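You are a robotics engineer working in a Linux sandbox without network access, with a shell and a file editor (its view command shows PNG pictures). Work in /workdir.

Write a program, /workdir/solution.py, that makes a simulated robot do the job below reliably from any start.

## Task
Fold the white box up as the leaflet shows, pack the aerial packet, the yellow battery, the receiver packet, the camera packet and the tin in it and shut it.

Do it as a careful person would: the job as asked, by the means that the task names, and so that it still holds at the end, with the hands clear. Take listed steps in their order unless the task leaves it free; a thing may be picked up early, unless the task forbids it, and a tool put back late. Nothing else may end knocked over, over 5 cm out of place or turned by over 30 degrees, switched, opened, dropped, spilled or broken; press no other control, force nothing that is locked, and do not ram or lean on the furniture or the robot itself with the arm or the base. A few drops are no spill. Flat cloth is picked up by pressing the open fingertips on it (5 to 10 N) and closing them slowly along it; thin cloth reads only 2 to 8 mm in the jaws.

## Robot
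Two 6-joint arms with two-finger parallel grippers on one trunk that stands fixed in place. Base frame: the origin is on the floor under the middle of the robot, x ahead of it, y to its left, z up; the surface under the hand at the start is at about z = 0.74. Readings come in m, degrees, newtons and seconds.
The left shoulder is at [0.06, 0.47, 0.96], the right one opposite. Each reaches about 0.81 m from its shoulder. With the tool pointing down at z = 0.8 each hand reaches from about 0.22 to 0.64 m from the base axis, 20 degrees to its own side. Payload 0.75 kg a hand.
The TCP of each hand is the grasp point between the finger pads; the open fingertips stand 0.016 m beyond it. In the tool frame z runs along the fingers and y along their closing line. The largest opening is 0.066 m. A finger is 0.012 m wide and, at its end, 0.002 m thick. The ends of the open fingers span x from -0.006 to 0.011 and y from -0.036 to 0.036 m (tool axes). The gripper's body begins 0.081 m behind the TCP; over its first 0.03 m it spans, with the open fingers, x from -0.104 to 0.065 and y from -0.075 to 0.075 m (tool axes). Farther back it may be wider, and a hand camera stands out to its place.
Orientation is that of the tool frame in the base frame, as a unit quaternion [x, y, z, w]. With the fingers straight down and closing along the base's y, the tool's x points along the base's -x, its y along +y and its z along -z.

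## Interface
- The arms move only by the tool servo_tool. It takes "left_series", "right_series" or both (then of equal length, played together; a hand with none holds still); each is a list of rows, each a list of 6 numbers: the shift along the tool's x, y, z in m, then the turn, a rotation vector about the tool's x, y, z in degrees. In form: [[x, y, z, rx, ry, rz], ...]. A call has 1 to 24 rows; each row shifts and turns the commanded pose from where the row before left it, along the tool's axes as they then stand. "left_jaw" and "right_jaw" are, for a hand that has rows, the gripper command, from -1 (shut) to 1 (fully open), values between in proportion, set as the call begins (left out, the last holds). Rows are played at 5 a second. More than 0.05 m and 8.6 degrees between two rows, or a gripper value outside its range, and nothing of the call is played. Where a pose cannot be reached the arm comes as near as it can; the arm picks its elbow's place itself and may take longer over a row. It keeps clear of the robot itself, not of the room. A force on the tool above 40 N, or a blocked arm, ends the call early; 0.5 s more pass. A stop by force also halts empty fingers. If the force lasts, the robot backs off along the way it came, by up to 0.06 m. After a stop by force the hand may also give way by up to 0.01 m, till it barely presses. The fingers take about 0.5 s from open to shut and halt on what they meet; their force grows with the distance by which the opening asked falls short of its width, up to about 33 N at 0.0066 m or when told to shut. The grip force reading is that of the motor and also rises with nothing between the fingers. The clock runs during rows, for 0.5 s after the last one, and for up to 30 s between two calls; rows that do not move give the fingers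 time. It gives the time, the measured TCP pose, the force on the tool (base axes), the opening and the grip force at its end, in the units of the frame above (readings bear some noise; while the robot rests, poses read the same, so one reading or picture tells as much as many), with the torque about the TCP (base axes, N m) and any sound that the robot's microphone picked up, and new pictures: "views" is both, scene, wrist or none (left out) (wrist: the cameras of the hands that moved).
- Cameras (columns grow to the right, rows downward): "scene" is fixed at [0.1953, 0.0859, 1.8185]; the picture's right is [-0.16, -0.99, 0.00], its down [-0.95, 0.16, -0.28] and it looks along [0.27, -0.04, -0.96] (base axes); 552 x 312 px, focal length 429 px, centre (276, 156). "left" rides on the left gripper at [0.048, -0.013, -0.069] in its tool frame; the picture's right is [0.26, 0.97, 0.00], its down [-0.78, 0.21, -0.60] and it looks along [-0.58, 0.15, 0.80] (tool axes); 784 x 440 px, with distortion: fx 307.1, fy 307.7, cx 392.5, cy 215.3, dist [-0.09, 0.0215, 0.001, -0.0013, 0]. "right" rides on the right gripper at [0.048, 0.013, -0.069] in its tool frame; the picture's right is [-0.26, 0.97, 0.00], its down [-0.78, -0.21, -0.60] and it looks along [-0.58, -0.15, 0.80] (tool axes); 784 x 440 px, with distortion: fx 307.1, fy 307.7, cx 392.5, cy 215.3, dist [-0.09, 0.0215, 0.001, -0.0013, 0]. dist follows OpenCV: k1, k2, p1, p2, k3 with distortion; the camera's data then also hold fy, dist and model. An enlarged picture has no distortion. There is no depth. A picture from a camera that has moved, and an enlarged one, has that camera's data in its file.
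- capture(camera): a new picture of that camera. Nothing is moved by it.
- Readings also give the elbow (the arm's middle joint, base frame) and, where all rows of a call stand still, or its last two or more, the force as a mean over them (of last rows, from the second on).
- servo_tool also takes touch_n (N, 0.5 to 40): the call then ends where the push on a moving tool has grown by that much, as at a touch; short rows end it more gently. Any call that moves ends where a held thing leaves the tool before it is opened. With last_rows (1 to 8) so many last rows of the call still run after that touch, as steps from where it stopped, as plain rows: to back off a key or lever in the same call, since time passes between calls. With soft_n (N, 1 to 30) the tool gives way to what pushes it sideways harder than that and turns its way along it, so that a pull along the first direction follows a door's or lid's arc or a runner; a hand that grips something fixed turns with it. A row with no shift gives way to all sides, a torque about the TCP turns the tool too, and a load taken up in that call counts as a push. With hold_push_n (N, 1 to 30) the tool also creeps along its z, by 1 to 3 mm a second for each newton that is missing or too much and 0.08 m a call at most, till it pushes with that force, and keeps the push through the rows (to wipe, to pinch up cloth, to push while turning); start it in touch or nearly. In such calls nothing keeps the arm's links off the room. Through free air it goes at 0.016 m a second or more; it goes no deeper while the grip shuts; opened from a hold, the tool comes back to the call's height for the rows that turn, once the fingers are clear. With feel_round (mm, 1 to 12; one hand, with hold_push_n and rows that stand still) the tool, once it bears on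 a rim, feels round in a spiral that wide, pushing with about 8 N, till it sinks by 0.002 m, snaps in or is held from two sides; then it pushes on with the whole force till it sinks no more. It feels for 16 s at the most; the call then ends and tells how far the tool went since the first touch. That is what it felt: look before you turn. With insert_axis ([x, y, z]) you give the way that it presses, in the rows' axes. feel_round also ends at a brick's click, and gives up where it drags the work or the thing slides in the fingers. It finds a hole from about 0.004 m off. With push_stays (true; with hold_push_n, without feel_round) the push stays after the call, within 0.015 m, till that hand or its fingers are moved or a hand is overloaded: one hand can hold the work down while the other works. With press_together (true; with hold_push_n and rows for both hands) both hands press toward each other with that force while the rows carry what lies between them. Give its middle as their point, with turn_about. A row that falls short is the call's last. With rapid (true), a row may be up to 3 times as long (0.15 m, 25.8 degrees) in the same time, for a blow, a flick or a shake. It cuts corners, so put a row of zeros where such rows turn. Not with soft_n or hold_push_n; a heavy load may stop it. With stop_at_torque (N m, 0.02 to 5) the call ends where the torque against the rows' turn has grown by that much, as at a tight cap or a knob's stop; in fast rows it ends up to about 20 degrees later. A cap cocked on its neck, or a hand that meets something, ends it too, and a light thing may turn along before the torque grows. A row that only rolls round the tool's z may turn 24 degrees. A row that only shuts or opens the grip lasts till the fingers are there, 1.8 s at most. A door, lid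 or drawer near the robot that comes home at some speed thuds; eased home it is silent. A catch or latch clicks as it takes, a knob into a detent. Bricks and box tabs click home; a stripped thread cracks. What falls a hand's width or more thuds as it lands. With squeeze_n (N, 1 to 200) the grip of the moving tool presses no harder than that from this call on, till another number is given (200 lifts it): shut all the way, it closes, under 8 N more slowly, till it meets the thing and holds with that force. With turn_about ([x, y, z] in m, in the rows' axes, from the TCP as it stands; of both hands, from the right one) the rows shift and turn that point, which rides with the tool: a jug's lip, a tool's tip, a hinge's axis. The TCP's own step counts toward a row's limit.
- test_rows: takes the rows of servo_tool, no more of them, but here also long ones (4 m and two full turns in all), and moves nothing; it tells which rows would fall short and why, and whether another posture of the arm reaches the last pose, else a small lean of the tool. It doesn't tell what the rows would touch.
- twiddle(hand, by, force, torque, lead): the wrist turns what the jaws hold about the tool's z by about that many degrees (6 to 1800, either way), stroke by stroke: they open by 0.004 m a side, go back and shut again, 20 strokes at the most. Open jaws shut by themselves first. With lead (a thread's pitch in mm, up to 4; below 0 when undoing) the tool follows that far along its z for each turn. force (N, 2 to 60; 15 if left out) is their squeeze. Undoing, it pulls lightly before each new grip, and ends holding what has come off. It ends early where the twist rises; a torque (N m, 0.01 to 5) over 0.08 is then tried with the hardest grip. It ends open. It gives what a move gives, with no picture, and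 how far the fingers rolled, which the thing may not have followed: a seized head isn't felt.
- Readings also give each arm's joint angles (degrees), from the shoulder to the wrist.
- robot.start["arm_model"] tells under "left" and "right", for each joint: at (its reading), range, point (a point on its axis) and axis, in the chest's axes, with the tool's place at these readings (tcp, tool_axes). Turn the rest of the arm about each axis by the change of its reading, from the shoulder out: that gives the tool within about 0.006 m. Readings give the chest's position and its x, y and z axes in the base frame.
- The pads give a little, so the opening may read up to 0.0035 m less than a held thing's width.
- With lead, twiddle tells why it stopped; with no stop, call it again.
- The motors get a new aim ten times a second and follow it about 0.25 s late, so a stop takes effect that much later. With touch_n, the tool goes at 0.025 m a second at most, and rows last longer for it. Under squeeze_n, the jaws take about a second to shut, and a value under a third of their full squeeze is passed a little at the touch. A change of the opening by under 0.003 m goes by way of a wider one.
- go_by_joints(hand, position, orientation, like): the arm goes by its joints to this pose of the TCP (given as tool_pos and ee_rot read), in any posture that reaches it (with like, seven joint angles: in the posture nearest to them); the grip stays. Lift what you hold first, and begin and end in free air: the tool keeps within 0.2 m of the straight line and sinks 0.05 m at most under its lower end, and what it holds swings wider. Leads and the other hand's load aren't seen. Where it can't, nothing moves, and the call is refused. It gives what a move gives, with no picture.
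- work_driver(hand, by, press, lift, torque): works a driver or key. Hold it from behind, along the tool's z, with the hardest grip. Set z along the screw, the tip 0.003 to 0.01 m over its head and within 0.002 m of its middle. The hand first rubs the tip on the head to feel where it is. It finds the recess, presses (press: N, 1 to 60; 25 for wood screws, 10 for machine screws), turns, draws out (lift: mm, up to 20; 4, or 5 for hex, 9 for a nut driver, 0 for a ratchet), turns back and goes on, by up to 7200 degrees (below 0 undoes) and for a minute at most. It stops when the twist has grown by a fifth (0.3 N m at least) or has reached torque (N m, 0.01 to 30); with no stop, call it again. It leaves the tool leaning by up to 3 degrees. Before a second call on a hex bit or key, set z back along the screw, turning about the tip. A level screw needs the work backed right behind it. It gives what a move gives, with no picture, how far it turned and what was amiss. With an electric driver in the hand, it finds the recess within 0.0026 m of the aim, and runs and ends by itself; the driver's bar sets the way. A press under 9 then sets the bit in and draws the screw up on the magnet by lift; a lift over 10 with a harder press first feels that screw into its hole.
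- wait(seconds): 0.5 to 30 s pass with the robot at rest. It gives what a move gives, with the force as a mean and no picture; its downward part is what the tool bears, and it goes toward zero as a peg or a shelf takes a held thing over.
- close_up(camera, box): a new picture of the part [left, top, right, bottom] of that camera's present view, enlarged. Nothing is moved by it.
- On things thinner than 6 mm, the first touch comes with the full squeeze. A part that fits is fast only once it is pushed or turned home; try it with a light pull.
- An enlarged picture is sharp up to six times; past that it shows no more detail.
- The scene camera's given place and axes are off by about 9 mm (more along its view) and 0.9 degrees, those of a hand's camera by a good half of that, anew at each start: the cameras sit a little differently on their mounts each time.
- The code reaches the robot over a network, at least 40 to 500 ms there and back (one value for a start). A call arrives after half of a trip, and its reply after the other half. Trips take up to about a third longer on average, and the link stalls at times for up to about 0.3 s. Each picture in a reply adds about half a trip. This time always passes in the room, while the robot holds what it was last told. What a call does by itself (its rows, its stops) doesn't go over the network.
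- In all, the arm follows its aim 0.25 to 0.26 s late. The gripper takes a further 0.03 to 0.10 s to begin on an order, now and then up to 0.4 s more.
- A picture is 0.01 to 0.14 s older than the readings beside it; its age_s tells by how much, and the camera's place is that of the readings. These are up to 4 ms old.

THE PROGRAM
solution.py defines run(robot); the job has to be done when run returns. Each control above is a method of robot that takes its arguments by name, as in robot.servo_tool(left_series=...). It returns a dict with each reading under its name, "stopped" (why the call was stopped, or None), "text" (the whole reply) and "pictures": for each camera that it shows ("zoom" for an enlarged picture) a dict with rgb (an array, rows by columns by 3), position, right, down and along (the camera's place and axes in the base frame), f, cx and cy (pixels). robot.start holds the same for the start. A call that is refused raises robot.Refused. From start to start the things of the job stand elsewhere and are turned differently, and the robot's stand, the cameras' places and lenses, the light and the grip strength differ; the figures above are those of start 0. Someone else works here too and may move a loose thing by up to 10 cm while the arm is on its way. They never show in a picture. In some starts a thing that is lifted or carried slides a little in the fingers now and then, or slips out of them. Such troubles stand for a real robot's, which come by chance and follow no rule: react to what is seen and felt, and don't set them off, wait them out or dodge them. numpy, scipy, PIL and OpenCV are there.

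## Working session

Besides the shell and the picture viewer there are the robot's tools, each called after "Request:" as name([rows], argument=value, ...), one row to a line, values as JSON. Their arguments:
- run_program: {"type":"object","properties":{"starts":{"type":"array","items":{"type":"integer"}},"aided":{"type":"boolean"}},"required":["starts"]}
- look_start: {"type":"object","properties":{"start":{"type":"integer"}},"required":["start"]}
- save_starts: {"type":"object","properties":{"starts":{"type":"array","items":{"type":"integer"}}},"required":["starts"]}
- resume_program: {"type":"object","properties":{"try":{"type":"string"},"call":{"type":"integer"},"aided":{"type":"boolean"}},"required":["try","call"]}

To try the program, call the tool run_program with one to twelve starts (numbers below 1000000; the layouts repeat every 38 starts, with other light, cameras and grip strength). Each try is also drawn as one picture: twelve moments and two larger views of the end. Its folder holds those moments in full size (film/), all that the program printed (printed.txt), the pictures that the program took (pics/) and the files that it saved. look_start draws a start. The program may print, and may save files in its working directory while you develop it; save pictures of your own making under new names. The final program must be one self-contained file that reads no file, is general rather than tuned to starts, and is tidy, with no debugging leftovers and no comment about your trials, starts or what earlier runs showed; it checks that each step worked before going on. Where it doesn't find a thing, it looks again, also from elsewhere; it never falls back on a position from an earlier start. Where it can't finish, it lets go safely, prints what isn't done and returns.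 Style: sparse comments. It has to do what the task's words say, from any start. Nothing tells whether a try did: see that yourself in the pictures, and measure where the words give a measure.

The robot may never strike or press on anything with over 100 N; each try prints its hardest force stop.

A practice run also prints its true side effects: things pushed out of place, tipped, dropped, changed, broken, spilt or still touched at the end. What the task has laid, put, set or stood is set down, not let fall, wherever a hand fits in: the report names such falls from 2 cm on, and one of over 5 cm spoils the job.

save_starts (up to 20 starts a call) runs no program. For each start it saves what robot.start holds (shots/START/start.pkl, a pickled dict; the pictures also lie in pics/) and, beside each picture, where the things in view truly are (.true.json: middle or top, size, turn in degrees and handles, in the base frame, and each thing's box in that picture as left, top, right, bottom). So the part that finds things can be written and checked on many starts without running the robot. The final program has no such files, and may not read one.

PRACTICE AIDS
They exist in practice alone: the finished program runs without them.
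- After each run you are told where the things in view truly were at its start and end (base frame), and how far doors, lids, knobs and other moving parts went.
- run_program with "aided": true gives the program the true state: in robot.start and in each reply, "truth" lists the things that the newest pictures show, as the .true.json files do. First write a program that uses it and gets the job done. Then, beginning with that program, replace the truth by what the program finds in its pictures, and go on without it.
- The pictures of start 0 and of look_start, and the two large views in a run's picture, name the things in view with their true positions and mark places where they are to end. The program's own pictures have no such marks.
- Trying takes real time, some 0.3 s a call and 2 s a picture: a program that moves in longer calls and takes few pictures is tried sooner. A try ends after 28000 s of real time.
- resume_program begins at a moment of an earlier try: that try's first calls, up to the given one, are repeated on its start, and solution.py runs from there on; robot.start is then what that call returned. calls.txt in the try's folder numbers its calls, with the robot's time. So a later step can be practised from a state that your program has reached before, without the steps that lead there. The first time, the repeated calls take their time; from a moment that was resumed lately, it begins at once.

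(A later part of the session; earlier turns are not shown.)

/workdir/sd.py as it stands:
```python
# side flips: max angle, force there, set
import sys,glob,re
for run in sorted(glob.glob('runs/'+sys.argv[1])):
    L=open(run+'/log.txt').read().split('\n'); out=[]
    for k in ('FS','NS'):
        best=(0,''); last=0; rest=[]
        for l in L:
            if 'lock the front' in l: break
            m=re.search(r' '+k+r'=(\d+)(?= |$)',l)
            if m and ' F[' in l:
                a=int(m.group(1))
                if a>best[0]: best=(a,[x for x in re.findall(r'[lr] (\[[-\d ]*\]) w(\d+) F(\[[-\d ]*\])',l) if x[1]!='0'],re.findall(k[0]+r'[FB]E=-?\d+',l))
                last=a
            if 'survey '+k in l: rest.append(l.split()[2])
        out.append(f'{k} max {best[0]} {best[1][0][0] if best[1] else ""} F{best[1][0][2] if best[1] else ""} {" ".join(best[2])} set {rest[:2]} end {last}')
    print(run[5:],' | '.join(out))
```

Request:
run_program(starts=[2,5,26,10,8,30,14,15,16,17], aided=true)

```text
start 2: the program ran to its end; ended at 734 s after 415 calls; force stops 1, the hardest at 48 N; side effects: none; picture: runs/061_start2/film.png
truly, at the start (base frame, m): white box middle [0.436, -0.075, 0.741], turned -3.0 degrees; aerial packet middle [0.511, 0.369, 0.751], turned 101.0 degrees; white box inside top [0.436, -0.073, 0.743], turned -3.0 degrees; receiver packet middle [0.297, 0.25, 0.75], turned 78.0 degrees; camera packet middle [0.614, 0.237, 0.751], turned -15.0 degrees; tin middle [0.29, -0.359, 0.751], turned -37.0 degrees; white box front wall middle [0.429, -0.181, 0.741], turned to -0.0 degrees (shut 90.0, open 0.0); white box wall top middle [0.428, -0.208, 0.741], turned to -0.0 degrees (shut 90.0, open 0.0); white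 box left front ear middle [0.304, -0.175, 0.741], turned to -0.0 degrees (shut 90.0, open 0.0); white box inner wall middle [0.426, -0.235, 0.741], turned to -0.0 degrees (shut 90.0, open 0.0); white box left side middle [0.31, -0.068, 0.741], turned to 0.0 degrees (shut 90.0, open 0.0); white box right front ear middle [0.555, -0.19, 0.741], turned to -0.0 degrees (shut 90.0, open 0.0); white box right side middle [0.561, -0.083, 0.741], turned to 0.0 degrees (shut 90.0, open 0.0); white box back wall middle [0.442, 0.03, 0.741], turned to -0.0 degrees (shut 90.0, open 0.0); white box left back ear middle [0.317, 0.037, 0.741], turned to 0.0 degrees (shut 90.0, open 0.0); white box left lid wing middle [0.333, 0.141, 0.741], turned to 0.0 degrees (shut 90.0, open 0.0)
truly, at the end (base frame, m): white box middle [0.416, -0.076, 0.741], turned -2.0 degrees; aerial packet middle [0.511, 0.369, 0.751], turned 101.0 degrees; white box inside top [0.416, -0.075, 0.743], turned -2.0 degrees; yellow battery middle [0.558, -0.365, 0.75], turned 48.0 degrees; receiver packet middle [0.347, 0.334, 0.75], turned 9.0 degrees; camera packet middle [0.614, 0.237, 0.751], turned -15.0 degrees; tin middle [0.351, -0.406, 0.751], turned -75.0 degrees; white box inner wall middle [0.409, -0.236, 0.742], turned to 0.0 degrees (shut 90.0, open 0.0); white box left front ear middle [0.338, -0.153, 0.768], turned to 87.4 degrees (shut 90.0, open 0.0); white box lid flap middle [0.429, 0.226, 0.742], turned to 0.0 degrees (shut 90.0, open 0.0); white box wall top middle [0.41, -0.21, 0.742], turned to -0.1 degrees (shut 90.0, open 0.0); white box front wall middle [0.411, -0.182, 0.742], turned to 0.1 degrees (shut 90.0, open 0.0); white box left lid wing middle [0.31, 0.138, 0.742],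 turned to 0.2 degrees (shut 90.0, open 0.0); white box lid middle [0.425, 0.13, 0.741], turned to -0.0 degrees (shut 90.0, open 0.0); white box right front ear middle [0.524, -0.186, 0.766], turned to -24.9 degrees (shut 90.0, open 0.0); white box left side middle [0.313, -0.072, 0.766], turned to 85.2 degrees (shut 90.0, open 0.0)
truly, parts that move: white box front wall turns from 90 (shut) to 0 (open) degrees: -0 at the start, -0 to 0.3 on the way, 0.1 at the end; white box wall top turns from 90 (shut) to 0 (open) degrees: -0 at the start, -0.1 to 0.1 on the way, -0.1 at the end; white box left front ear turns from 90 (shut) to 0 (open) degrees: -0 at the start, -36.8 to 164 on the way, 87.4 at the end; white box inner wall turns from 90 (shut) to 0 (open) degrees: -0 at the start, -0 to 0.1 on the way, 0 at the end; white box left side turns from 90 (shut) to 0 (open) degrees: 0 at the start, 0 to 148.7 on the way, 85.2 at the end; white box right front ear turns from 90 (shut) to 0 (open) degrees: -0 at the start, -62.4 to -0 on the way, -24.9 at the end; white box right side turns from 90 (shut) to 0 (open) degrees: 0 at the start, 0 to 155.9 on the way, 92.2 at the end; white box back wall turns from 90 (shut) to 0 (open) degrees: -0 at the start, -0 to 0.2 on the way, 0 at the end
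 361   TRACK FAILED
 376   TRACK FAILED
 391   TRACK FAILED
 406   TRACK FAILED
 413 FAILED Trouble('it would not stay') ensure:1870 < ears:1888 < run:2080

start 5: the program ran to its end; ended at 678 s after 554 calls; force stops 4, the hardest at 47 N; side effects: none; picture: runs/061_start5/film.png
truly, at the start (base frame, m): white box middle [0.38, 0.049, 0.741], turned 0.0 degrees; aerial packet middle [0.41, 0.491, 0.751], turned 1.0 degrees; white box inside top [0.38, 0.051, 0.743], turned 0.0 degrees; yellow battery middle [0.355, -0.265, 0.75], turned 160.0 degrees; receiver packet middle [0.634, 0.43, 0.75], turned -98.0 degrees; camera packet middle [0.463, 0.415, 0.751], turned 157.0 degrees; tin middle [0.563, -0.208, 0.751], turned -25.0 degrees; white box lid flap middle [0.382, 0.352, 0.741], turned to 0.0 degrees (shut 90.0, open 0.0); white box right lid wing middle [0.497, 0.258, 0.741], turned to 0.0 degrees (shut 90.0, open 0.0); white box lid middle [0.382, 0.256, 0.741], turned to 0.0 degrees (shut 90.0, open 0.0); white box left front ear middle [0.253, -0.057, 0.741], turned to -0.0 degrees (shut 90.0, open 0.0); white box left side middle [0.254, 0.051, 0.741], turned to 0.0 degrees (shut 90.0, open 0.0); white box front wall middle [0.379, -0.056, 0.741], turned to -0.0 degrees (shut 90.0, open 0.0); white box wall top middle [0.379, -0.084, 0.741], turned to -0.0 degrees (shut 90.0, open 0.0); white box inner wall middle [0.378, -0.111, 0.741], turned to -0.0 degrees (shut 90.0, open 0.0); white box right back ear middle [0.506, 0.154, 0.741], turned to 0.0 degrees (shut 90.0, open 0.0)
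truly, at the end (base frame, m): white box middle [0.415, -0.068, 0.742], turned -1.0 degrees; aerial packet middle [0.41, 0.491, 0.751], turned 1.0 degrees; white box inside top [0.415, -0.066, 0.743], turned -1.0 degrees; yellow battery middle [0.357, -0.395, 0.75], turned 159.0 degrees; receiver packet middle [0.634, 0.43, 0.75], turned -98.0 degrees; camera packet middle [0.463, 0.415, 0.751], turned 157.0 degrees; tin middle [0.52, -0.335, 0.751], turned -62.0 degrees; white box inner wall middle [0.412, -0.228, 0.742], turned to 0.1 degrees (shut 90.0, open 0.0); white box left front ear middle [0.297, -0.172, 0.763], turned to -19.5 degrees (shut 90.0, open 0.0); white box lid flap middle [0.42, 0.235, 0.742], turned to 0.0 degrees (shut 90.0, open 0.0); white box wall top middle [0.413, -0.201, 0.742], turned to -0.1 degrees (shut 90.0, open 0.0); white box front wall middle [0.413, -0.173, 0.742], turned to 0.5 degrees (shut 90.0, open 0.0); white box right front ear middle [0.487, -0.15, 0.767], turned to 83.8 degrees (shut 90.0, open 0.0); white box left lid wing middle [0.303, 0.144, 0.742], turned to 0.0 degrees (shut 90.0, open 0.0); white box lid middle [0.418, 0.139, 0.742], turned to 0.0 degrees (shut 90.0, open 0.0); white box left side middle [0.308, -0.066, 0.765], turned to 77.9 degrees (shut 90.0, open 0.0)
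truly, parts that move: white box lid flap turns from 90 (shut) to 0 (open) degrees: 0 at the start, -0.1 to 0 on the way, 0 at the end; white box right lid wing turns from 90 (shut) to 0 (open) degrees: 0 at the start, 0 to 0.1 on the way, 0 at the end; white box lid turns from 90 (shut) to 0 (open) degrees: 0 at the start, -0.3 to 0.1 on the way, 0 at the end; white box left front ear turns from 90 (shut) to 0 (open) degrees: -0 at the start, -48.4 to 0.1 on the way, -19.5 at the end; white box left side turns from 90 (shut) to 0 (open) degrees: 0 at the start, 0 to 151.7 on the way, 77.9 at the end; white box front wall turns from 90 (shut) to 0 (open) degrees: -0 at the start, -0 to 0.7 on the way, 0.5 at the end; white box wall top turns from 90 (shut) to 0 (open) degrees: -0 at the start, -0.1 to -0 on the way, -0.1 at the end; white box inner wall turns from 90 (shut) to 0 (open) degrees: -0 at the start, -0 to 0.1 on the way, 0.1 at the end
 552 FAILED Trouble('it would not stay') ensure:1870 < ears:1888 < run:2080

start 26: the program ran to its end; ended at 778 s after 567 calls; force stops 1, the hardest at 40 N; side effects: none; picture: runs/061_start26/film.png
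truly, at the start (base frame, m): white box middle [0.293, -0.151, 0.741], turned -22.0 degrees; aerial packet middle [0.472, 0.209, 0.751], turned 12.0 degrees; white box inside top [0.294, -0.149, 0.743], turned -22.0 degrees; yellow battery middle [0.441, -0.319, 0.75], turned -111.0 degrees; receiver packet middle [0.291, 0.215, 0.75], turned -5.0 degrees; camera packet middle [0.357, 0.326, 0.751], turned 90.0 degrees; tin middle [0.381, -0.508, 0.751], turned -109.0 degrees; white box lid middle [0.371, 0.04, 0.741], turned to 0.0 degrees (shut 90.0, open 0.0); white box left lid wing middle [0.265, 0.086, 0.741], turned to 0.0 degrees (shut 90.0, open 0.0); white box lid flap middle [0.407, 0.13, 0.741], turned to 0.0 degrees (shut 90.0, open 0.0); white box back wall middle [0.333, -0.053, 0.741], turned to -0.0 degrees (shut 90.0, open 0.0); white box left back ear middle [0.216, -0.006, 0.741], turned to 0.0 degrees (shut 90.0, open 0.0); white box right lid wing middle [0.479, 0.0, 0.741], turned to 0.0 degrees (shut 90.0, open 0.0); white box right front ear middle [0.37, -0.297, 0.741], turned to -0.0 degrees (shut 90.0, open 0.0); white box right back ear middle [0.449, -0.1, 0.741], turned to 0.0 degrees (shut 90.0, open 0.0); white box front wall middle [0.254, -0.249, 0.741], turned to -0.0 degrees (shut 90.0, open 0.0)
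truly, at the end (base frame, m): white box middle [0.399, -0.062, 0.742], turned 4.0 degrees; aerial packet middle [0.475, 0.342, 0.751], turned 18.0 degrees; white box inside top [0.399, -0.061, 0.743], turned 4.0 degrees; yellow battery middle [0.499, -0.336, 0.75], turned 163.0 degrees; receiver packet middle [0.419, 0.421, 0.75], turned -42.0 degrees; camera packet middle [0.357, 0.341, 0.751], turned 12.0 degrees; tin middle [0.381, -0.508, 0.751], turned -109.0 degrees; white box lid flap middle [0.38, 0.239, 0.742], turned to 0.9 degrees (shut 90.0, open 0.0); white box inner wall middle [0.408, -0.222, 0.742], turned to 0.3 degrees (shut 90.0, open 0.0); white box left front ear middle [0.329, -0.148, 0.768], turned to 84.6 degrees (shut 90.0, open 0.0); white box wall top middle [0.407, -0.195, 0.742], turned to 0.3 degrees (shut 90.0, open 0.0); white box front wall middle [0.405, -0.168, 0.742], turned to 0.3 degrees (shut 90.0, open 0.0); white box lid middle [0.386, 0.143, 0.742], turned to 0.0 degrees (shut 90.0, open 0.0); white box right front ear middle [0.475, -0.139, 0.765], turned to 84.9 degrees (shut 90.0, open 0.0); white box left lid wing middle [0.271, 0.139, 0.742], turned to 0.1 degrees (shut 90.0, open 0.0); white box left side middle [0.296, -0.069, 0.766], turned to 85.8 degrees (shut 90.0, open 0.0)
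truly, parts that move: white box lid turns from 90 (shut) to 0 (open) degrees: 0 at the start, -0.5 to 0 on the way, 0 at the end; white box left lid wing turns from 90 (shut) to 0 (open) degrees: 0 at the start, 0 to 0.1 on the way, 0.1 at the end; white box lid flap turns from 90 (shut) to 0 (open) degrees: 0 at the start, -0.1 to 1 on the way, 0.9 at the end; white box back wall turns from 90 (shut) to 0 (open) degrees: -0 at the start, -1.3 to 0.3 on the way, -0 at the end; white box left back ear turns from 90 (shut) to 0 (open) degrees: 0 at the start, -44.9 to 0.1 on the way, -22.9 at the end; white box right lid wing turns from 90 (shut) to 0 (open) degrees: 0 at the start, 0 to 0.2 on the way, 0.2 at the end; white box right front ear turns from 90 (shut) to 0 (open) degrees: -0 at the start, -63 to 162.4 on the way, 84.9 at the end; white box right back ear turns from 90 (shut) to 0 (open) degrees: 0 at the start, -140 to 0.1 on the way, -77.7 at the end
 513   TRACK FAILED
 528   TRACK FAILED
 543   TRACK FAILED
 558   TRACK FAILED
 565 FAILED Trouble('it would not stay') ensure:1870 < ears:1888 < run:2080

start 10: the program ran to its end; ended at 551 s after 374 calls; force stops 0; side effects: none; picture: runs/061_start10/film.png
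truly, at the start (base frame, m): white box middle [0.46, 0.026, 0.741], turned -23.0 degrees; aerial packet middle [0.542, 0.458, 0.751], turned -160.0 degrees; white box inside top [0.461, 0.027, 0.743], turned -23.0 degrees; yellow battery middle [0.512, -0.473, 0.75], turned 145.0 degrees; receiver packet middle [0.443, 0.437, 0.75], turned -150.0 degrees; camera packet middle [0.355, 0.319, 0.751], turned 109.0 degrees; tin middle [0.47, -0.305, 0.751], turned -180.0 degrees; white box inner wall middle [0.398, -0.122, 0.741], turned to -0.0 degrees (shut 90.0, open 0.0); white box wall top middle [0.408, -0.097, 0.741], turned to -0.0 degrees (shut 90.0, open 0.0); white box front wall middle [0.419, -0.072, 0.741], turned to -0.0 degrees (shut 90.0, open 0.0); white box left front ear middle [0.303, -0.025, 0.741], turned to -0.0 degrees (shut 90.0, open 0.0); white box left back ear middle [0.385, 0.171, 0.741], turned to 0.0 degrees (shut 90.0, open 0.0); white box left lid wing middle [0.435, 0.263, 0.741], turned to 0.0 degrees (shut 90.0, open 0.0); white box left side middle [0.344, 0.074, 0.741], turned to 0.0 degrees (shut 90.0, open 0.0); white box right front ear middle [0.534, -0.122, 0.741], turned to -0.0 degrees (shut 90.0, open 0.0); white box back wall middle [0.501, 0.123, 0.741], turned to -0.0 degrees (shut 90.0, open 0.0)
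truly, at the end (base frame, m): white box middle [0.413, -0.055, 0.741], turned 2.0 degrees; aerial packet middle [0.542, 0.458, 0.751], turned -160.0 degrees; white box inside top [0.413, -0.053, 0.743], turned 2.0 degrees; yellow battery middle [0.512, -0.473, 0.75], turned 145.0 degrees; camera packet middle [0.365, 0.342, 0.751], turned -168.0 degrees; tin middle [0.503, -0.337, 0.751], turned 141.0 degrees; white box lid flap middle [0.403, 0.247, 0.742], turned to 0.0 degrees (shut 90.0, open 0.0); white box wall top middle [0.416, -0.134, 0.79], turned to 80.3 degrees (shut 90.0, open 0.0); white box left front ear middle [0.343, -0.136, 0.766], turned to 89.6 degrees (shut 90.0, open 0.0); white box front wall middle [0.416, -0.137, 0.766], turned to 89.5 degrees (shut 90.0, open 0.0); white box inner wall middle [0.415, -0.13, 0.767], turned to 98.8 degrees (shut 90.0, open 0.0); white box lid middle [0.407, 0.151, 0.741], turned to 0.0 degrees (shut 90.0, open 0.0); white box left lid wing middle [0.291, 0.151, 0.742], turned to 0.1 degrees (shut 90.0, open 0.0); white box right front ear middle [0.488, -0.131, 0.765], turned to 89.6 degrees (shut 90.0, open 0.0); white box right lid wing middle [0.522, 0.158, 0.742], turned to 0.1 degrees (shut 90.0, open 0.0); white box left side middle [0.311, -0.058, 0.766], turned to 88.7 degrees (shut 90.0, open 0.0)
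truly, parts that move: white box inner wall turns from 90 (shut) to 0 (open) degrees: -0 at the start, -0 to 111.3 on the way, 98.8 at the end; white box wall top turns from 90 (shut) to 0 (open) degrees: -0 at the start, -0.1 to 98.4 on the way, 80.3 at the end; white box front wall turns from 90 (shut) to 0 (open) degrees: -0 at the start, -0 to 90.8 on the way, 89.5 at the end; white box left front ear turns from 90 (shut) to 0 (open) degrees: -0 at the start, -31.6 to 165.1 on the way, 89.6 at the end; white box left back ear turns from 90 (shut) to 0 (open) degrees: 0 at the start, -31.5 to 161.8 on the way, 84.2 at the end; white box left lid wing turns from 90 (shut) to 0 (open) degrees: 0 at the start, 0 to 0.1 on the way, 0.1 at the end; white box left side turns from 90 (shut) to 0 (open) degrees: 0 at the start, -0.2 to 147.5 on the way, 88.7 at the end; white box right front ear turns from 90 (shut) to 0 (open) degrees: -0 at the start, -27.9 to 161.3 on the way, 89.6 at the end
 370 DONE t=542

start 8: the program ran to its end; ended at 892 s after 540 calls; force stops 0; side effects: none; picture: runs/061_start8/film.png
truly, at the start (base frame, m): white box middle [0.374, -0.098, 0.741], turned -16.0 degrees; aerial packet middle [0.442, 0.296, 0.751], turned -117.0 degrees; white box inside top [0.374, -0.097, 0.743], turned -16.0 degrees; yellow battery middle [0.543, -0.446, 0.75], turned -152.0 degrees; receiver packet middle [0.575, 0.346, 0.75], turned -71.0 degrees; camera packet middle [0.313, 0.27, 0.751], turned 172.0 degrees; tin middle [0.313, -0.468, 0.751], turned 117.0 degrees; white box front wall middle [0.345, -0.2, 0.741], turned to -0.0 degrees (shut 90.0, open 0.0); white box left side middle [0.253, -0.064, 0.741], turned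 to 0.0 degrees (shut 90.0, open 0.0); white box left lid wing middle [0.319, 0.134, 0.741], turned to 0.0 degrees (shut 90.0, open 0.0); white box wall top middle [0.338, -0.227, 0.741], turned to -0.0 degrees (shut 90.0, open 0.0); white box left front ear middle [0.224, -0.168, 0.741], turned to -0.0 degrees (shut 90.0, open 0.0); white box left back ear middle [0.281, 0.037, 0.741], turned to 0.0 degrees (shut 90.0, open 0.0); white box inner wall middle [0.33, -0.252, 0.741], turned to -0.0 degrees (shut 90.0, open 0.0); white box lid middle [0.429, 0.1, 0.741], turned to 0.0 degrees (shut 90.0, open 0.0); white box back wall middle [0.402, 0.004, 0.741], turned to -0.0 degrees (shut 90.0, open 0.0)
truly, at the end (base frame, m): white box middle [0.401, -0.067, 0.741], turned 3.0 degrees; white box inside top [0.401, -0.066, 0.743], turned 3.0 degrees; yellow battery middle [0.543, -0.446, 0.75], turned -152.0 degrees; receiver packet middle [0.575, 0.346, 0.75], turned -71.0 degrees; camera packet middle [0.335, 0.335, 0.751], turned -173.0 degrees; tin middle [0.313, -0.468, 0.751], turned 117.0 degrees; white box lid flap middle [0.387, 0.235, 0.742], turned to 0.0 degrees (shut 90.0, open 0.0); white box wall top middle [0.405, -0.146, 0.79], turned to 79.4 degrees (shut 90.0, open 0.0); white box left front ear middle [0.332, -0.149, 0.766], turned to 89.6 degrees (shut 90.0, open 0.0); white box front wall middle [0.405, -0.149, 0.766], turned to 89.5 degrees (shut 90.0, open 0.0); white box inner wall middle [0.405, -0.142, 0.767], turned to 99.6 degrees (shut 90.0, open 0.0); white box lid middle [0.392, 0.139, 0.742], turned to -0.0 degrees (shut 90.0, open 0.0); white box left lid wing middle [0.276, 0.136, 0.742], turned to 0.0 degrees (shut 90.0, open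 0.0); white box right front ear middle [0.478, -0.142, 0.766], turned to 89.6 degrees (shut 90.0, open 0.0); white box left side middle [0.299, -0.072, 0.766], turned to 88.8 degrees (shut 90.0, open 0.0); white box right lid wing middle [0.507, 0.147, 0.742], turned to 0.1 degrees (shut 90.0, open 0.0)
truly, parts that move: white box front wall turns from 90 (shut) to 0 (open) degrees: -0 at the start, -0 to 90.7 on the way, 89.5 at the end; white box left side turns from 90 (shut) to 0 (open) degrees: 0 at the start, 0 to 147.9 on the way, 88.8 at the end; white box left lid wing turns from 90 (shut) to 0 (open) degrees: 0 at the start, 0 to 0.1 on the way, 0 at the end; white box wall top turns from 90 (shut) to 0 (open) degrees: -0 at the start, -0.5 to 97.8 on the way, 79.4 at the end; white box left front ear turns from 90 (shut) to 0 (open) degrees: -0 at the start, -33.3 to 162.2 on the way, 89.6 at the end; white box left back ear turns from 90 (shut) to 0 (open) degrees: 0 at the start, -33.2 to 160.5 on the way, 88 at the end; white box inner wall turns from 90 (shut) to 0 (open) degrees: -0 at the start, -0.3 to 110.6 on the way, 99.6 at the end; white box lid turns from 90 (shut) to 0 (open) degrees: 0 at the start, -0.3 to 0 on the way, -0 at the end
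 536 DONE t=882

start 30: the program ran to its end; ended at 823 s after 471 calls; force stops 0; side effects: none; picture: runs/061_start30/film.png
truly, at the start (base frame, m): white box middle [0.408, 0.05, 0.741], turned -170.0 degrees; aerial packet middle [0.503, 0.484, 0.751], turned -77.0 degrees; white box inside top [0.408, 0.049, 0.743], turned -170.0 degrees; yellow battery middle [0.419, -0.447, 0.75], turned -175.0 degrees; receiver packet middle [0.528, 0.276, 0.75], turned 31.0 degrees; camera packet middle [0.339, 0.3, 0.751], turned 131.0 degrees; tin middle [0.3, -0.443, 0.751], turned -98.0 degrees; white box inner wall middle [0.379, 0.208, 0.741], turned to 0.0 degrees (shut 90.0, open 0.0); white box wall top middle [0.384, 0.181, 0.741], turned to -0.0 degrees (shut 90.0, open 0.0); white box front wall middle [0.389, 0.154, 0.741], turned to -0.0 degrees (shut 90.0, open 0.0); white box right front ear middle [0.265, 0.134, 0.741], turned to -0.0 degrees (shut 90.0, open 0.0); white box right back ear middle [0.303, -0.076, 0.741], turned to 0.0 degrees (shut 90.0, open 0.0); white box left front ear middle [0.512, 0.178, 0.741], turned to -0.0 degrees (shut 90.0, open 0.0); white box right lid wing middle [0.332, -0.176, 0.741], turned to 0.0 degrees (shut 90.0, open 0.0); white box back wall middle [0.427, -0.054, 0.741], turned to -0.0 degrees (shut 90.0, open 0.0); white box lid middle [0.445, -0.153, 0.741], turned to 0.0 degrees (shut 90.0, open 0.0)
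truly, at the end (base frame, m): white box middle [0.41, 0.063, 0.741], turned 178.0 degrees; white box inside top [0.41, 0.061, 0.743], turned 178.0 degrees; yellow battery middle [0.419, -0.447, 0.75], turned -175.0 degrees; receiver packet middle [0.523, 0.339, 0.75], turned -51.0 degrees; camera packet middle [0.362, 0.397, 0.751], turned -159.0 degrees; tin middle [0.3, -0.443, 0.751], turned -98.0 degrees; white box wall top middle [0.414, 0.141, 0.79], turned to 80.5 degrees (shut 90.0, open 0.0); white box lid flap middle [0.397, -0.239, 0.742], turned to 0.0 degrees (shut 90.0, open 0.0); white box front wall middle [0.414, 0.145, 0.766], turned to 89.5 degrees (shut 90.0, open 0.0); white box inner wall middle [0.413, 0.138, 0.767], turned to 98.5 degrees (shut 90.0, open 0.0); white box lid middle [0.401, -0.143, 0.742], turned to -0.0 degrees (shut 90.0, open 0.0); white box right lid wing middle [0.286, -0.141, 0.742], turned to 0.2 degrees (shut 90.0, open 0.0); white box right side middle [0.309, 0.067, 0.766], turned to 90.1 degrees (shut 90.0, open 0.0); white box left lid wing middle [0.517, -0.151, 0.742], turned to 0.1 degrees (shut 90.0, open 0.0); white box back wall middle [0.406, -0.043, 0.742], turned to 0.0 degrees (shut 90.0, open 0.0); white box left side middle [0.511, 0.059, 0.766], turned to 90.6 degrees (shut 90.0, open 0.0)
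truly, parts that move: white box inner wall turns from 90 (shut) to 0 (open) degrees: 0 at the start, 0 to 109.4 on the way, 98.5 at the end; white box wall top turns from 90 (shut) to 0 (open) degrees: -0 at the start, -0.1 to 98.7 on the way, 80.5 at the end; white box front wall turns from 90 (shut) to 0 (open) degrees: -0 at the start, -0 to 90.6 on the way, 89.5 at the end; white box right front ear turns from 90 (shut) to 0 (open) degrees: -0 at the start, -42.9 to 162.2 on the way, 89.6 at the end; white box right back ear turns from 90 (shut) to 0 (open) degrees: 0 at the start, -42.8 to 162.3 on the way, 86.9 at the end; white box left front ear turns from 90 (shut) to 0 (open) degrees: -0 at the start, -57.2 to 162.3 on the way, 89.6 at the end; white box right lid wing turns from 90 (shut) to 0 (open) degrees: 0 at the start, 0 to 0.2 on the way, 0.2 at the end; white box back wall turns from 90 (shut) to 0 (open) degrees: -0 at the start, -2.3 to 1 on the way, 0 at the end
 320   TRACK FAILED
 323   TRACK FAILED
 467 DONE t=813

start 14: the program ran to its end; ended at 1091 s after 590 calls; force stops 5, the hardest at 43 N; side effects: none; picture: runs/061_start14/film.png
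truly, at the start (base frame, m): white box middle [0.354, -0.11, 0.741], turned -1.0 degrees; aerial packet middle [0.597, 0.324, 0.751], turned 87.0 degrees; white box inside top [0.354, -0.108, 0.743], turned -1.0 degrees; yellow battery middle [0.652, -0.323, 0.75], turned 20.0 degrees; receiver packet middle [0.511, 0.414, 0.75], turned 103.0 degrees; camera packet middle [0.424, 0.319, 0.751], turned 170.0 degrees; tin middle [0.312, -0.41, 0.751], turned -15.0 degrees; white box lid middle [0.36, 0.096, 0.741], turned to 0.0 degrees (shut 90.0, open 0.0); white box lid flap middle [0.362, 0.192, 0.741], turned to 0.0 degrees (shut 90.0, open 0.0); white box left lid wing middle [0.244, 0.102, 0.741], turned to 0.0 degrees (shut 90.0, open 0.0); white box back wall middle [0.357, -0.004, 0.741], turned to -0.0 degrees (shut 90.0, open 0.0); white box left side middle [0.229, -0.107, 0.741], turned to 0.0 degrees (shut 90.0, open 0.0); white box right lid wing middle [0.475, 0.096, 0.741], turned to 0.0 degrees (shut 90.0, open 0.0); white box left back ear middle [0.232, -0.002, 0.741], turned to 0.0 degrees (shut 90.0, open 0.0); white box left front ear middle [0.226, -0.214, 0.741], turned to -0.0 degrees (shut 90.0, open 0.0); white box front wall middle [0.352, -0.216, 0.741], turned to -0.0 degrees (shut 90.0, open 0.0)
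truly, at the end (base frame, m): white box middle [0.427, -0.071, 0.741], turned 3.0 degrees; aerial packet middle [0.597, 0.324, 0.751], turned 87.0 degrees; white box inside top [0.426, -0.07, 0.743], turned 3.0 degrees; yellow battery middle [0.652, -0.323, 0.75], turned 20.0 degrees; tin middle [0.312, -0.41, 0.751], turned -15.0 degrees; white box inner wall middle [0.431, -0.178, 0.809], turned to 9.8 degrees (shut 90.0, open 0.0); white box wall top middle [0.432, -0.183, 0.783], turned to 41.0 degrees (shut 90.0, open 0.0); white box lid flap middle [0.413, 0.231, 0.742], turned to 0.0 degrees (shut 90.0, open 0.0); white box left front ear middle [0.357, -0.154, 0.766], turned to 87.5 degrees (shut 90.0, open 0.0); white box front wall middle [0.431, -0.168, 0.76], turned to 51.3 degrees (shut 90.0, open 0.0); white box lid middle [0.417, 0.135, 0.742], turned to -0.0 degrees (shut 90.0, open 0.0); white box left lid wing middle [0.302, 0.132, 0.742], turned to 0.0 degrees (shut 90.0, open 0.0); white box left side middle [0.325, -0.076, 0.766], turned to 88.4 degrees (shut 90.0, open 0.0); white box right front ear middle [0.559, -0.147, 0.767], turned to -83.1 degrees (shut 90.0, open 0.0); white box right lid wing middle [0.532, 0.143, 0.742], turned to 0.0 degrees (shut 90.0, open 0.0); white box right side middle [0.526, -0.067, 0.766], turned to 93.6 degrees (shut 90.0, open 0.0)
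truly, parts that move: white box lid turns from 90 (shut) to 0 (open) degrees: 0 at the start, -0.3 to 0 on the way, -0 at the end; white box lid flap turns from 90 (shut) to 0 (open) degrees: 0 at the start, -0.1 to 0 on the way, 0 at the end; white box left lid wing turns from 90 (shut) to 0 (open) degrees: 0 at the start, 0 to 0.1 on the way, 0 at the end; white box back wall turns from 90 (shut) to 0 (open) degrees: -0 at the start, -0 to 0.3 on the way, 0 at the end; white box left side turns from 90 (shut) to 0 (open) degrees: 0 at the start, -0.1 to 149.9 on the way, 88.4 at the end; white box right lid wing turns from 90 (shut) to 0 (open) degrees: 0 at the start, 0 to 0.1 on the way, 0 at the end; white box left back ear turns from 90 (shut) to 0 (open) degrees: 0 at the start, -41.9 to 162.5 on the way, 88 at the end; white box left front ear turns from 90 (shut) to 0 (open) degrees: -0 at the start, -41.9 to 164.2 on the way, 87.5 at the end
 588 FAILED Trouble('it would not stay') ensure:1870 < front:1901 < run:2080

start 15: the program ran to its end; ended at 621 s after 413 calls; force stops 1, the hardest at 40 N; side effects: none; picture: runs/061_start15/film.png
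truly, at the start (base frame, m): white box middle [0.437, -0.12, 0.741], turned 28.0 degrees; aerial packet middle [0.347, 0.349, 0.751], turned -1.0 degrees; white box inside top [0.436, -0.118, 0.743], turned 28.0 degrees; yellow battery middle [0.391, -0.36, 0.75], turned -28.0 degrees; receiver packet middle [0.605, 0.168, 0.75], turned -102.0 degrees; camera packet middle [0.676, 0.132, 0.751], turned -112.0 degrees; tin middle [0.5, -0.49, 0.751], turned -134.0 degrees; white box left side middle [0.325, -0.178, 0.741], turned to 0.0 degrees (shut 90.0, open 0.0); white box left front ear middle [0.375, -0.273, 0.741], turned to -0.0 degrees (shut 90.0, open 0.0); white box front wall middle [0.486, -0.214, 0.741], turned to -0.0 degrees (shut 90.0, open 0.0); white box wall top middle [0.499, -0.238, 0.741], turned to -0.0 degrees (shut 90.0, open 0.0); white box left back ear middle [0.277, -0.085, 0.741], turned to 0.0 degrees (shut 90.0, open 0.0); white box inner wall middle [0.511, -0.262, 0.741], turned to -0.0 degrees (shut 90.0, open 0.0); white box back wall middle [0.388, -0.026, 0.741], turned to -0.0 degrees (shut 90.0, open 0.0); white box right side middle [0.548, -0.062, 0.741], turned to 0.0 degrees (shut 90.0, open 0.0); white box right front ear middle [0.598, -0.157, 0.741], turned to -0.0 degrees (shut 90.0, open 0.0)
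truly, at the end (base frame, m): white box middle [0.412, -0.073, 0.741], turned 2.0 degrees; aerial packet middle [0.347, 0.349, 0.751], turned -1.0 degrees; white box inside top [0.412, -0.071, 0.743], turned 2.0 degrees; yellow battery middle [0.39, -0.385, 0.75], turned 46.0 degrees; camera packet middle [0.676, 0.132, 0.751], turned -112.0 degrees; white box wall top middle [0.414, -0.151, 0.79], turned to 82.8 degrees (shut 90.0, open 0.0); white box lid flap middle [0.403, 0.229, 0.742], turned to 0.0 degrees (shut 90.0, open 0.0); white box left front ear middle [0.342, -0.153, 0.766], turned to 89.6 degrees (shut 90.0, open 0.0); white box front wall middle [0.414, -0.155, 0.766], turned to 89.4 degrees (shut 90.0, open 0.0); white box inner wall middle [0.414, -0.148, 0.767], turned to 96.2 degrees (shut 90.0, open 0.0); white box lid middle [0.406, 0.133, 0.742], turned to -0.0 degrees (shut 90.0, open 0.0); white box right front ear middle [0.487, -0.149, 0.766], turned to 89.6 degrees (shut 90.0, open 0.0); white box left lid wing middle [0.29, 0.133, 0.742], turned to 0.1 degrees (shut 90.0, open 0.0); white box left side middle [0.31, -0.076, 0.766], turned to 88.9 degrees (shut 90.0, open 0.0); white box right lid wing middle [0.521, 0.14, 0.742], turned to 0.0 degrees (shut 90.0, open 0.0); white box back wall middle [0.409, 0.033, 0.742], turned to 0.0 degrees (shut 90.0, open 0.0)
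truly, parts that move: white box left side turns from 90 (shut) to 0 (open) degrees: 0 at the start, 0 to 148.4 on the way, 88.9 at the end; white box left front ear turns from 90 (shut) to 0 (open) degrees: -0 at the start, -35.5 to 163.5 on the way, 89.6 at the end; white box front wall turns from 90 (shut) to 0 (open) degrees: -0 at the start, -0 to 91 on the way, 89.4 at the end; white box wall top turns from 90 (shut) to 0 (open) degrees: -0 at the start, -0.2 to 98.4 on the way, 82.8 at the end; white box left back ear turns from 90 (shut) to 0 (open) degrees: 0 at the start, -35.5 to 161.1 on the way, 85.7 at the end; white box inner wall turns from 90 (shut) to 0 (open) degrees: -0 at the start, -0.1 to 110.5 on the way, 96.2 at the end; white box back wall turns from 90 (shut) to 0 (open) degrees: -0 at the start, -1.2 to 0.3 on the way, 0 at the end; white box right side turns from 90 (shut) to 0 (open) degrees: 0 at the start, 0 to 152 on the way, 90 at the end
 409 DONE t=612

start 16: the program ran to its end; ended at 620 s after 437 calls; force stops 1, the hardest at 49 N; side effects: none; picture: runs/061_start16/film.png
truly, at the start (base frame, m): white box middle [0.396, -0.051, 0.741], turned -14.0 degrees; aerial packet middle [0.524, 0.417, 0.751], turned 151.0 degrees; white box inside top [0.397, -0.049, 0.743], turned -14.0 degrees; yellow battery middle [0.496, -0.289, 0.75], turned -36.0 degrees; receiver packet middle [0.35, 0.376, 0.75], turned -138.0 degrees; camera packet middle [0.606, 0.221, 0.751], turned -88.0 degrees; tin middle [0.493, -0.398, 0.751], turned -137.0 degrees; white box left lid wing middle [0.336, 0.181, 0.741], turned to 0.0 degrees (shut 90.0, open 0.0); white box front wall middle [0.37, -0.153, 0.741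], turned to -0.0 degrees (shut 90.0, open 0.0); white box wall top middle [0.363, -0.18, 0.741], turned to -0.0 degrees (shut 90.0, open 0.0); white box left front ear middle [0.248, -0.124, 0.741], turned to -0.0 degrees (shut 90.0, open 0.0); white box inner wall middle [0.357, -0.206, 0.741], turned to -0.0 degrees (shut 90.0, open 0.0); white box lid middle [0.447, 0.149, 0.741], turned to 0.0 degrees (shut 90.0, open 0.0); white box lid flap middle [0.471, 0.242, 0.741], turned to 0.0 degrees (shut 90.0, open 0.0); white box left side middle [0.275, -0.019, 0.741], turned to 0.0 degrees (shut 90.0, open 0.0); white box left back ear middle [0.301, 0.082, 0.741], turned to 0.0 degrees (shut 90.0, open 0.0)
truly, at the end (base frame, m): white box middle [0.41, -0.069, 0.742], turned -2.0 degrees; white box inside top [0.41, -0.068, 0.743], turned -2.0 degrees; yellow battery middle [0.382, -0.404, 0.75], turned -23.0 degrees; receiver packet middle [0.35, 0.376, 0.75], turned -138.0 degrees; camera packet middle [0.606, 0.221, 0.751], turned -88.0 degrees; tin middle [0.493, -0.398, 0.751], turned -137.0 degrees; white box inner wall middle [0.406, -0.229, 0.742], turned to 0.1 degrees (shut 90.0, open 0.0); white box lid flap middle [0.418, 0.233, 0.742], turned to 0.0 degrees (shut 90.0, open 0.0); white box wall top middle [0.406, -0.202, 0.742], turned to -0.1 degrees (shut 90.0, open 0.0); white box left front ear middle [0.334, -0.147, 0.767], turned to 86.8 degrees (shut 90.0, open 0.0); white box front wall middle [0.407, -0.175, 0.742], turned to 0.1 degrees (shut 90.0, open 0.0); white box lid middle [0.415, 0.137, 0.741], turned to 0.0 degrees (shut 90.0, open 0.0); white box left lid wing middle [0.3, 0.143, 0.742], turned to 0.2 degrees (shut 90.0,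 open 0.0); white box right front ear middle [0.526, -0.176, 0.764], turned to -30.2 degrees (shut 90.0, open 0.0); white box left side middle [0.307, -0.067, 0.766], turned to 86.9 degrees (shut 90.0, open 0.0); white box right lid wing middle [0.531, 0.137, 0.742], turned to 0.0 degrees (shut 90.0, open 0.0)
truly, parts that move: white box left lid wing turns from 90 (shut) to 0 (open) degrees: 0 at the start, 0 to 0.2 on the way, 0.2 at the end; white box front wall turns from 90 (shut) to 0 (open) degrees: -0 at the start, -0.1 to 0.5 on the way, 0.1 at the end; white box wall top turns from 90 (shut) to 0 (open) degrees: -0 at the start, -0.1 to 0.1 on the way, -0.1 at the end; white box left front ear turns from 90 (shut) to 0 (open) degrees: -0 at the start, -45.8 to 162.1 on the way, 86.8 at the end; white box inner wall turns from 90 (shut) to 0 (open) degrees: -0 at the start, -0 to 0.1 on the way, 0.1 at the end; white box lid turns from 90 (shut) to 0 (open) degrees: 0 at the start, -0.3 to 0 on the way, 0 at the end; white box lid flap turns from 90 (shut) to 0 (open) degrees: 0 at the start, -0.1 to 0 on the way, 0 at the end; white box left side turns from 90 (shut) to 0 (open) degrees: 0 at the start, 0 to 151 on the way, 86.9 at the end
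 328   TRACK FAILED
 383   TRACK FAILED
 398   TRACK FAILED
 413   TRACK FAILED
 428   TRACK FAILED
 435 FAILED Trouble('it would not stay') ensure:1870 < ears:1888 < run:2080

start 17: the program ran to its end; ended at 759 s after 542 calls; force stops 0; side effects: none; picture: runs/061_start17/film.png
truly, at the start (base frame, m): white box middle [0.401, -0.033, 0.741], turned 17.0 degrees; aerial packet middle [0.53, 0.205, 0.751], turned -103.0 degrees; white box inside top [0.4, -0.031, 0.743], turned 17.0 degrees; yellow battery middle [0.348, -0.341, 0.75], turned 91.0 degrees; receiver packet middle [0.438, 0.323, 0.75], turned 155.0 degrees; camera packet middle [0.329, 0.418, 0.751], turned -21.0 degrees; tin middle [0.37, -0.447, 0.751], turned -77.0 degrees; white box lid middle [0.34, 0.164, 0.741], turned to 0.0 degrees (shut 90.0, open 0.0); white box back wall middle [0.369, 0.068, 0.741], turned to -0.0 degrees (shut 90.0, open 0.0); white box left lid wing middle [0.228, 0.133, 0.741], turned to 0.0 degrees (shut 90.0, open 0.0); white box left front ear middle [0.313, -0.173, 0.741], turned to -0.0 degrees (shut 90.0, open 0.0); white box lid flap middle [0.311, 0.256, 0.741], turned to 0.0 degrees (shut 90.0, open 0.0); white box left back ear middle [0.25, 0.03, 0.741], turned to 0.0 degrees (shut 90.0, open 0.0); white box right lid wing middle [0.449, 0.201, 0.741], turned to 0.0 degrees (shut 90.0, open 0.0); white box left side middle [0.281, -0.07, 0.741], turned to 0.0 degrees (shut 90.0, open 0.0); white box front wall middle [0.432, -0.134, 0.741], turned to -0.0 degrees (shut 90.0, open 0.0)
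truly, at the end (base frame, m): white box middle [0.412, -0.052, 0.741], turned 4.0 degrees; aerial packet middle [0.515, 0.366, 0.751], turned -47.0 degrees; white box inside top [0.412, -0.05, 0.743], turned 4.0 degrees; yellow battery middle [0.446, -0.396, 0.75], turned -24.0 degrees; camera packet middle [0.329, 0.418, 0.751], turned -21.0 degrees; tin middle [0.37, -0.447, 0.751], turned -77.0 degrees; white box lid flap middle [0.393, 0.25, 0.742], turned to 0.0 degrees (shut 90.0, open 0.0); white box wall top middle [0.417, -0.13, 0.79], turned to 81.4 degrees (shut 90.0, open 0.0); white box left front ear middle [0.344, -0.135, 0.766], turned to 89.6 degrees (shut 90.0, open 0.0); white box front wall middle [0.417, -0.134, 0.766], turned to 89.5 degrees (shut 90.0, open 0.0); white box inner wall middle [0.417, -0.127, 0.767], turned to 97.7 degrees (shut 90.0, open 0.0); white box lid middle [0.399, 0.154, 0.742], turned to -0.0 degrees (shut 90.0, open 0.0); white box left lid wing middle [0.284, 0.15, 0.742], turned to 0.2 degrees (shut 90.0, open 0.0); white box right front ear middle [0.489, -0.126, 0.766], turned to 89.6 degrees (shut 90.0, open 0.0); white box left side middle [0.31, -0.058, 0.766], turned to 89.5 degrees (shut 90.0, open 0.0); white box right lid wing middle [0.514, 0.164, 0.742], turned to 0.1 degrees (shut 90.0, open 0.0)
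truly, parts that move: white box lid turns from 90 (shut) to 0 (open) degrees: 0 at the start, -0.3 to 0 on the way, -0 at the end; white box back wall turns from 90 (shut) to 0 (open) degrees: -0 at the start, -0 to 1.5 on the way, 0 at the end; white box left lid wing turns from 90 (shut) to 0 (open) degrees: 0 at the start, 0 to 0.2 on the way, 0.2 at the end; white box left front ear turns from 90 (shut) to 0 (open) degrees: -0 at the start, -33.2 to 163.3 on the way, 89.6 at the end; white box lid flap turns from 90 (shut) to 0 (open) degrees: 0 at the start, -0.1 to 0 on the way, 0 at the end; white box left back ear turns from 90 (shut) to 0 (open) degrees: 0 at the start, -33.1 to 163.9 on the way, 86 at the end; white box right lid wing turns from 90 (shut) to 0 (open) degrees: 0 at the start, 0 to 0.1 on the way, 0.1 at the end; white box left side turns from 90 (shut) to 0 (open) degrees: 0 at the start, 0 to 147.9 on the way, 89.5 at the end
 538 DONE t=750
```

```bash
cd /workdir
python3 sd.py '061_*' | sed 's/\[[-0-9 ]*\] F/F/g; s/ [FN][FB]E=/ e/g' | cut -c1-170; for s in 10 17 15; do grep -E " roll " runs/061_start$s/log.txt | awk '{printf "%s %s %s %s %s | ", $3,$4,$5,$6,$NF}'; echo; done
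```

```text
061_start10 FS max 143 FFBE=-15 set ['FS=91(91)', 'FS=88(88)'] end 92 | NS max 143 F[-12 -1 11] e-15 e-15 set ['NS=87(88)', 'NS=84(85)'] end 83
061_start14 FS max 149 FFFE=-76 e-140 set ['FS=94(94)', 'FS=93(94)'] end 94 | NS max 144 F[-13 -2 13] e-18 e-18 set ['NS=88(89)', 'NS=85(86)'] end 86
061_start15 FS max 142 FFFE=-12 e-12 set ['FS=89(90)', 'FS=87(88)'] end 87 | NS max 144 F[-13 -1 12] e-16 e-16 set ['NS=88(88)', 'NS=87(88)'] end 84
061_start16 FS max 141 FFFE=-11 e-11 set ['FS=91(92)', 'FS=79(79)'] end 83 | NS max 144 F[-15 -3 13] e-17 e-17 set ['NS=89(90)', 'NS=86(87)'] end 87
061_start17 FS max 140 FFFE=-9 e-9 set ['FS=88(88)', 'FS=85(86)'] end 86 | NS max 143 F[-11 -0 12] e-16 e-16 set ['NS=87(88)', 'NS=85(86)'] end 85
061_start2 FS max 142 FFFE=-12 e-12 set ['FS=92(92)', 'FS=80(80)'] end 92 | NS max 144 F[-10 -0 11] e-17 e-17 set ['NS=88(89)', 'NS=84(85)'] end 85
061_start26 FS max 142 FFFE=-13 e-13 set ['FS=92(93)', 'FS=88(88)'] end 92 | NS max 145 F[-12 -3 13] e-21 set ['NS=89(90)', 'NS=85(86)'] end 86
061_start30 FS max 142 FFFE=-12 e-12 set ['FS=91(92)', 'FS=88(88)'] end 92 | NS max 143 F[-12 -2 11] e-16 e-16 set ['NS=89(90)', 'NS=86(87)'] end 86
061_start5 FS max 141 FFFE=-11 e-11 set ['FS=88(89)', 'FS=86(87)'] end 87 | NS max 144 F[-15 -5 16] e-17 e-17 set ['NS=1(0)', 'NS=90(90)'] end 79
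061_start8 FS max 141 FFBE=-11 set ['FS=89(90)', 'FS=88(88)'] end 88 | NS max 143 F[-10 -1 10] e-15 e-15 set ['NS=87(88)', 'NS=84(84)'] end 85
48/36/8 s83,89 e87,86 r29 4] | 64/35/8 s83,88 e87,87 r27 2] | 77/34/7 s83,88 e87,88 r24 5] | 87/26/4 s83,88 e89,89 r28 1] | 90/29/5 s83,88 e92,90 r28 1] | 90/41/9 s83,88 e94,90 r24 4] | 91/51/10 s84,88 e96,97 r22 6] | 91/62/10 s84,88 e98,98 r20 7] | 91/83/10 s88,88 e96,96 r25 7] | 91/89/14 s90,90 e96,96 r27 7] | 91/98/16 s90,90 e92,90 r31 8] | 90/98/41 s90,90 e90,90 r33 1] | 90/98/58 s90,90 e90,90 r31 6] | 
50/32/7 s85,0 e86,84 r25 -3] | 66/30/6 s85,0 e86,86 r26 -2] | 79/29/6 s85,0 e88,88 r27 1] | 85/27/5 s85,0 e89,89 r29 1] | 91/29/5 s85,0 e92,91 r27 1] | 91/41/9 s85,0 e93,92 r26 4] | 91/49/10 s85,0 e94,93 r24 7] | 91/68/8 s86,0 e96,95 r20 5] | 91/81/12 s88,0 e97,96 r22 10] | 90/93/11 s90,0 e93,93 r29 7] | 90/98/20 s90,0 e91,91 r32 8] | 90/98/36 s90,0 e91,90 r33 10] | 90/98/49 s90,0 e90,90 r32 8] | 
50/34/7 s84,0 e91,85 r24 5] | 68/30/6 s84,0 e91,87 r23 -2] | 80/28/5 s84,0 e91,88 r24 3] | 86/26/4 s84,0 e91,89 r29 2] | 90/30/6 s84,0 e92,90 r26 1] | 91/42/9 s84,0 e94,97 r21 -0] | 91/54/10 s84,0 e96,101 r23 4] | 91/64/10 s84,0 e98,94 r24 5] | 90/88/7 s89,0 e91,90 r25 4] | 90/91/7 s89,0 e91,90 r29 6] | 90/98/14 s90,0 e90,90 r31 6] | 90/98/34 s90,0 e90,90 r31 5] | 90/98/55 s90,0 e90,90 r32 5] | 
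```

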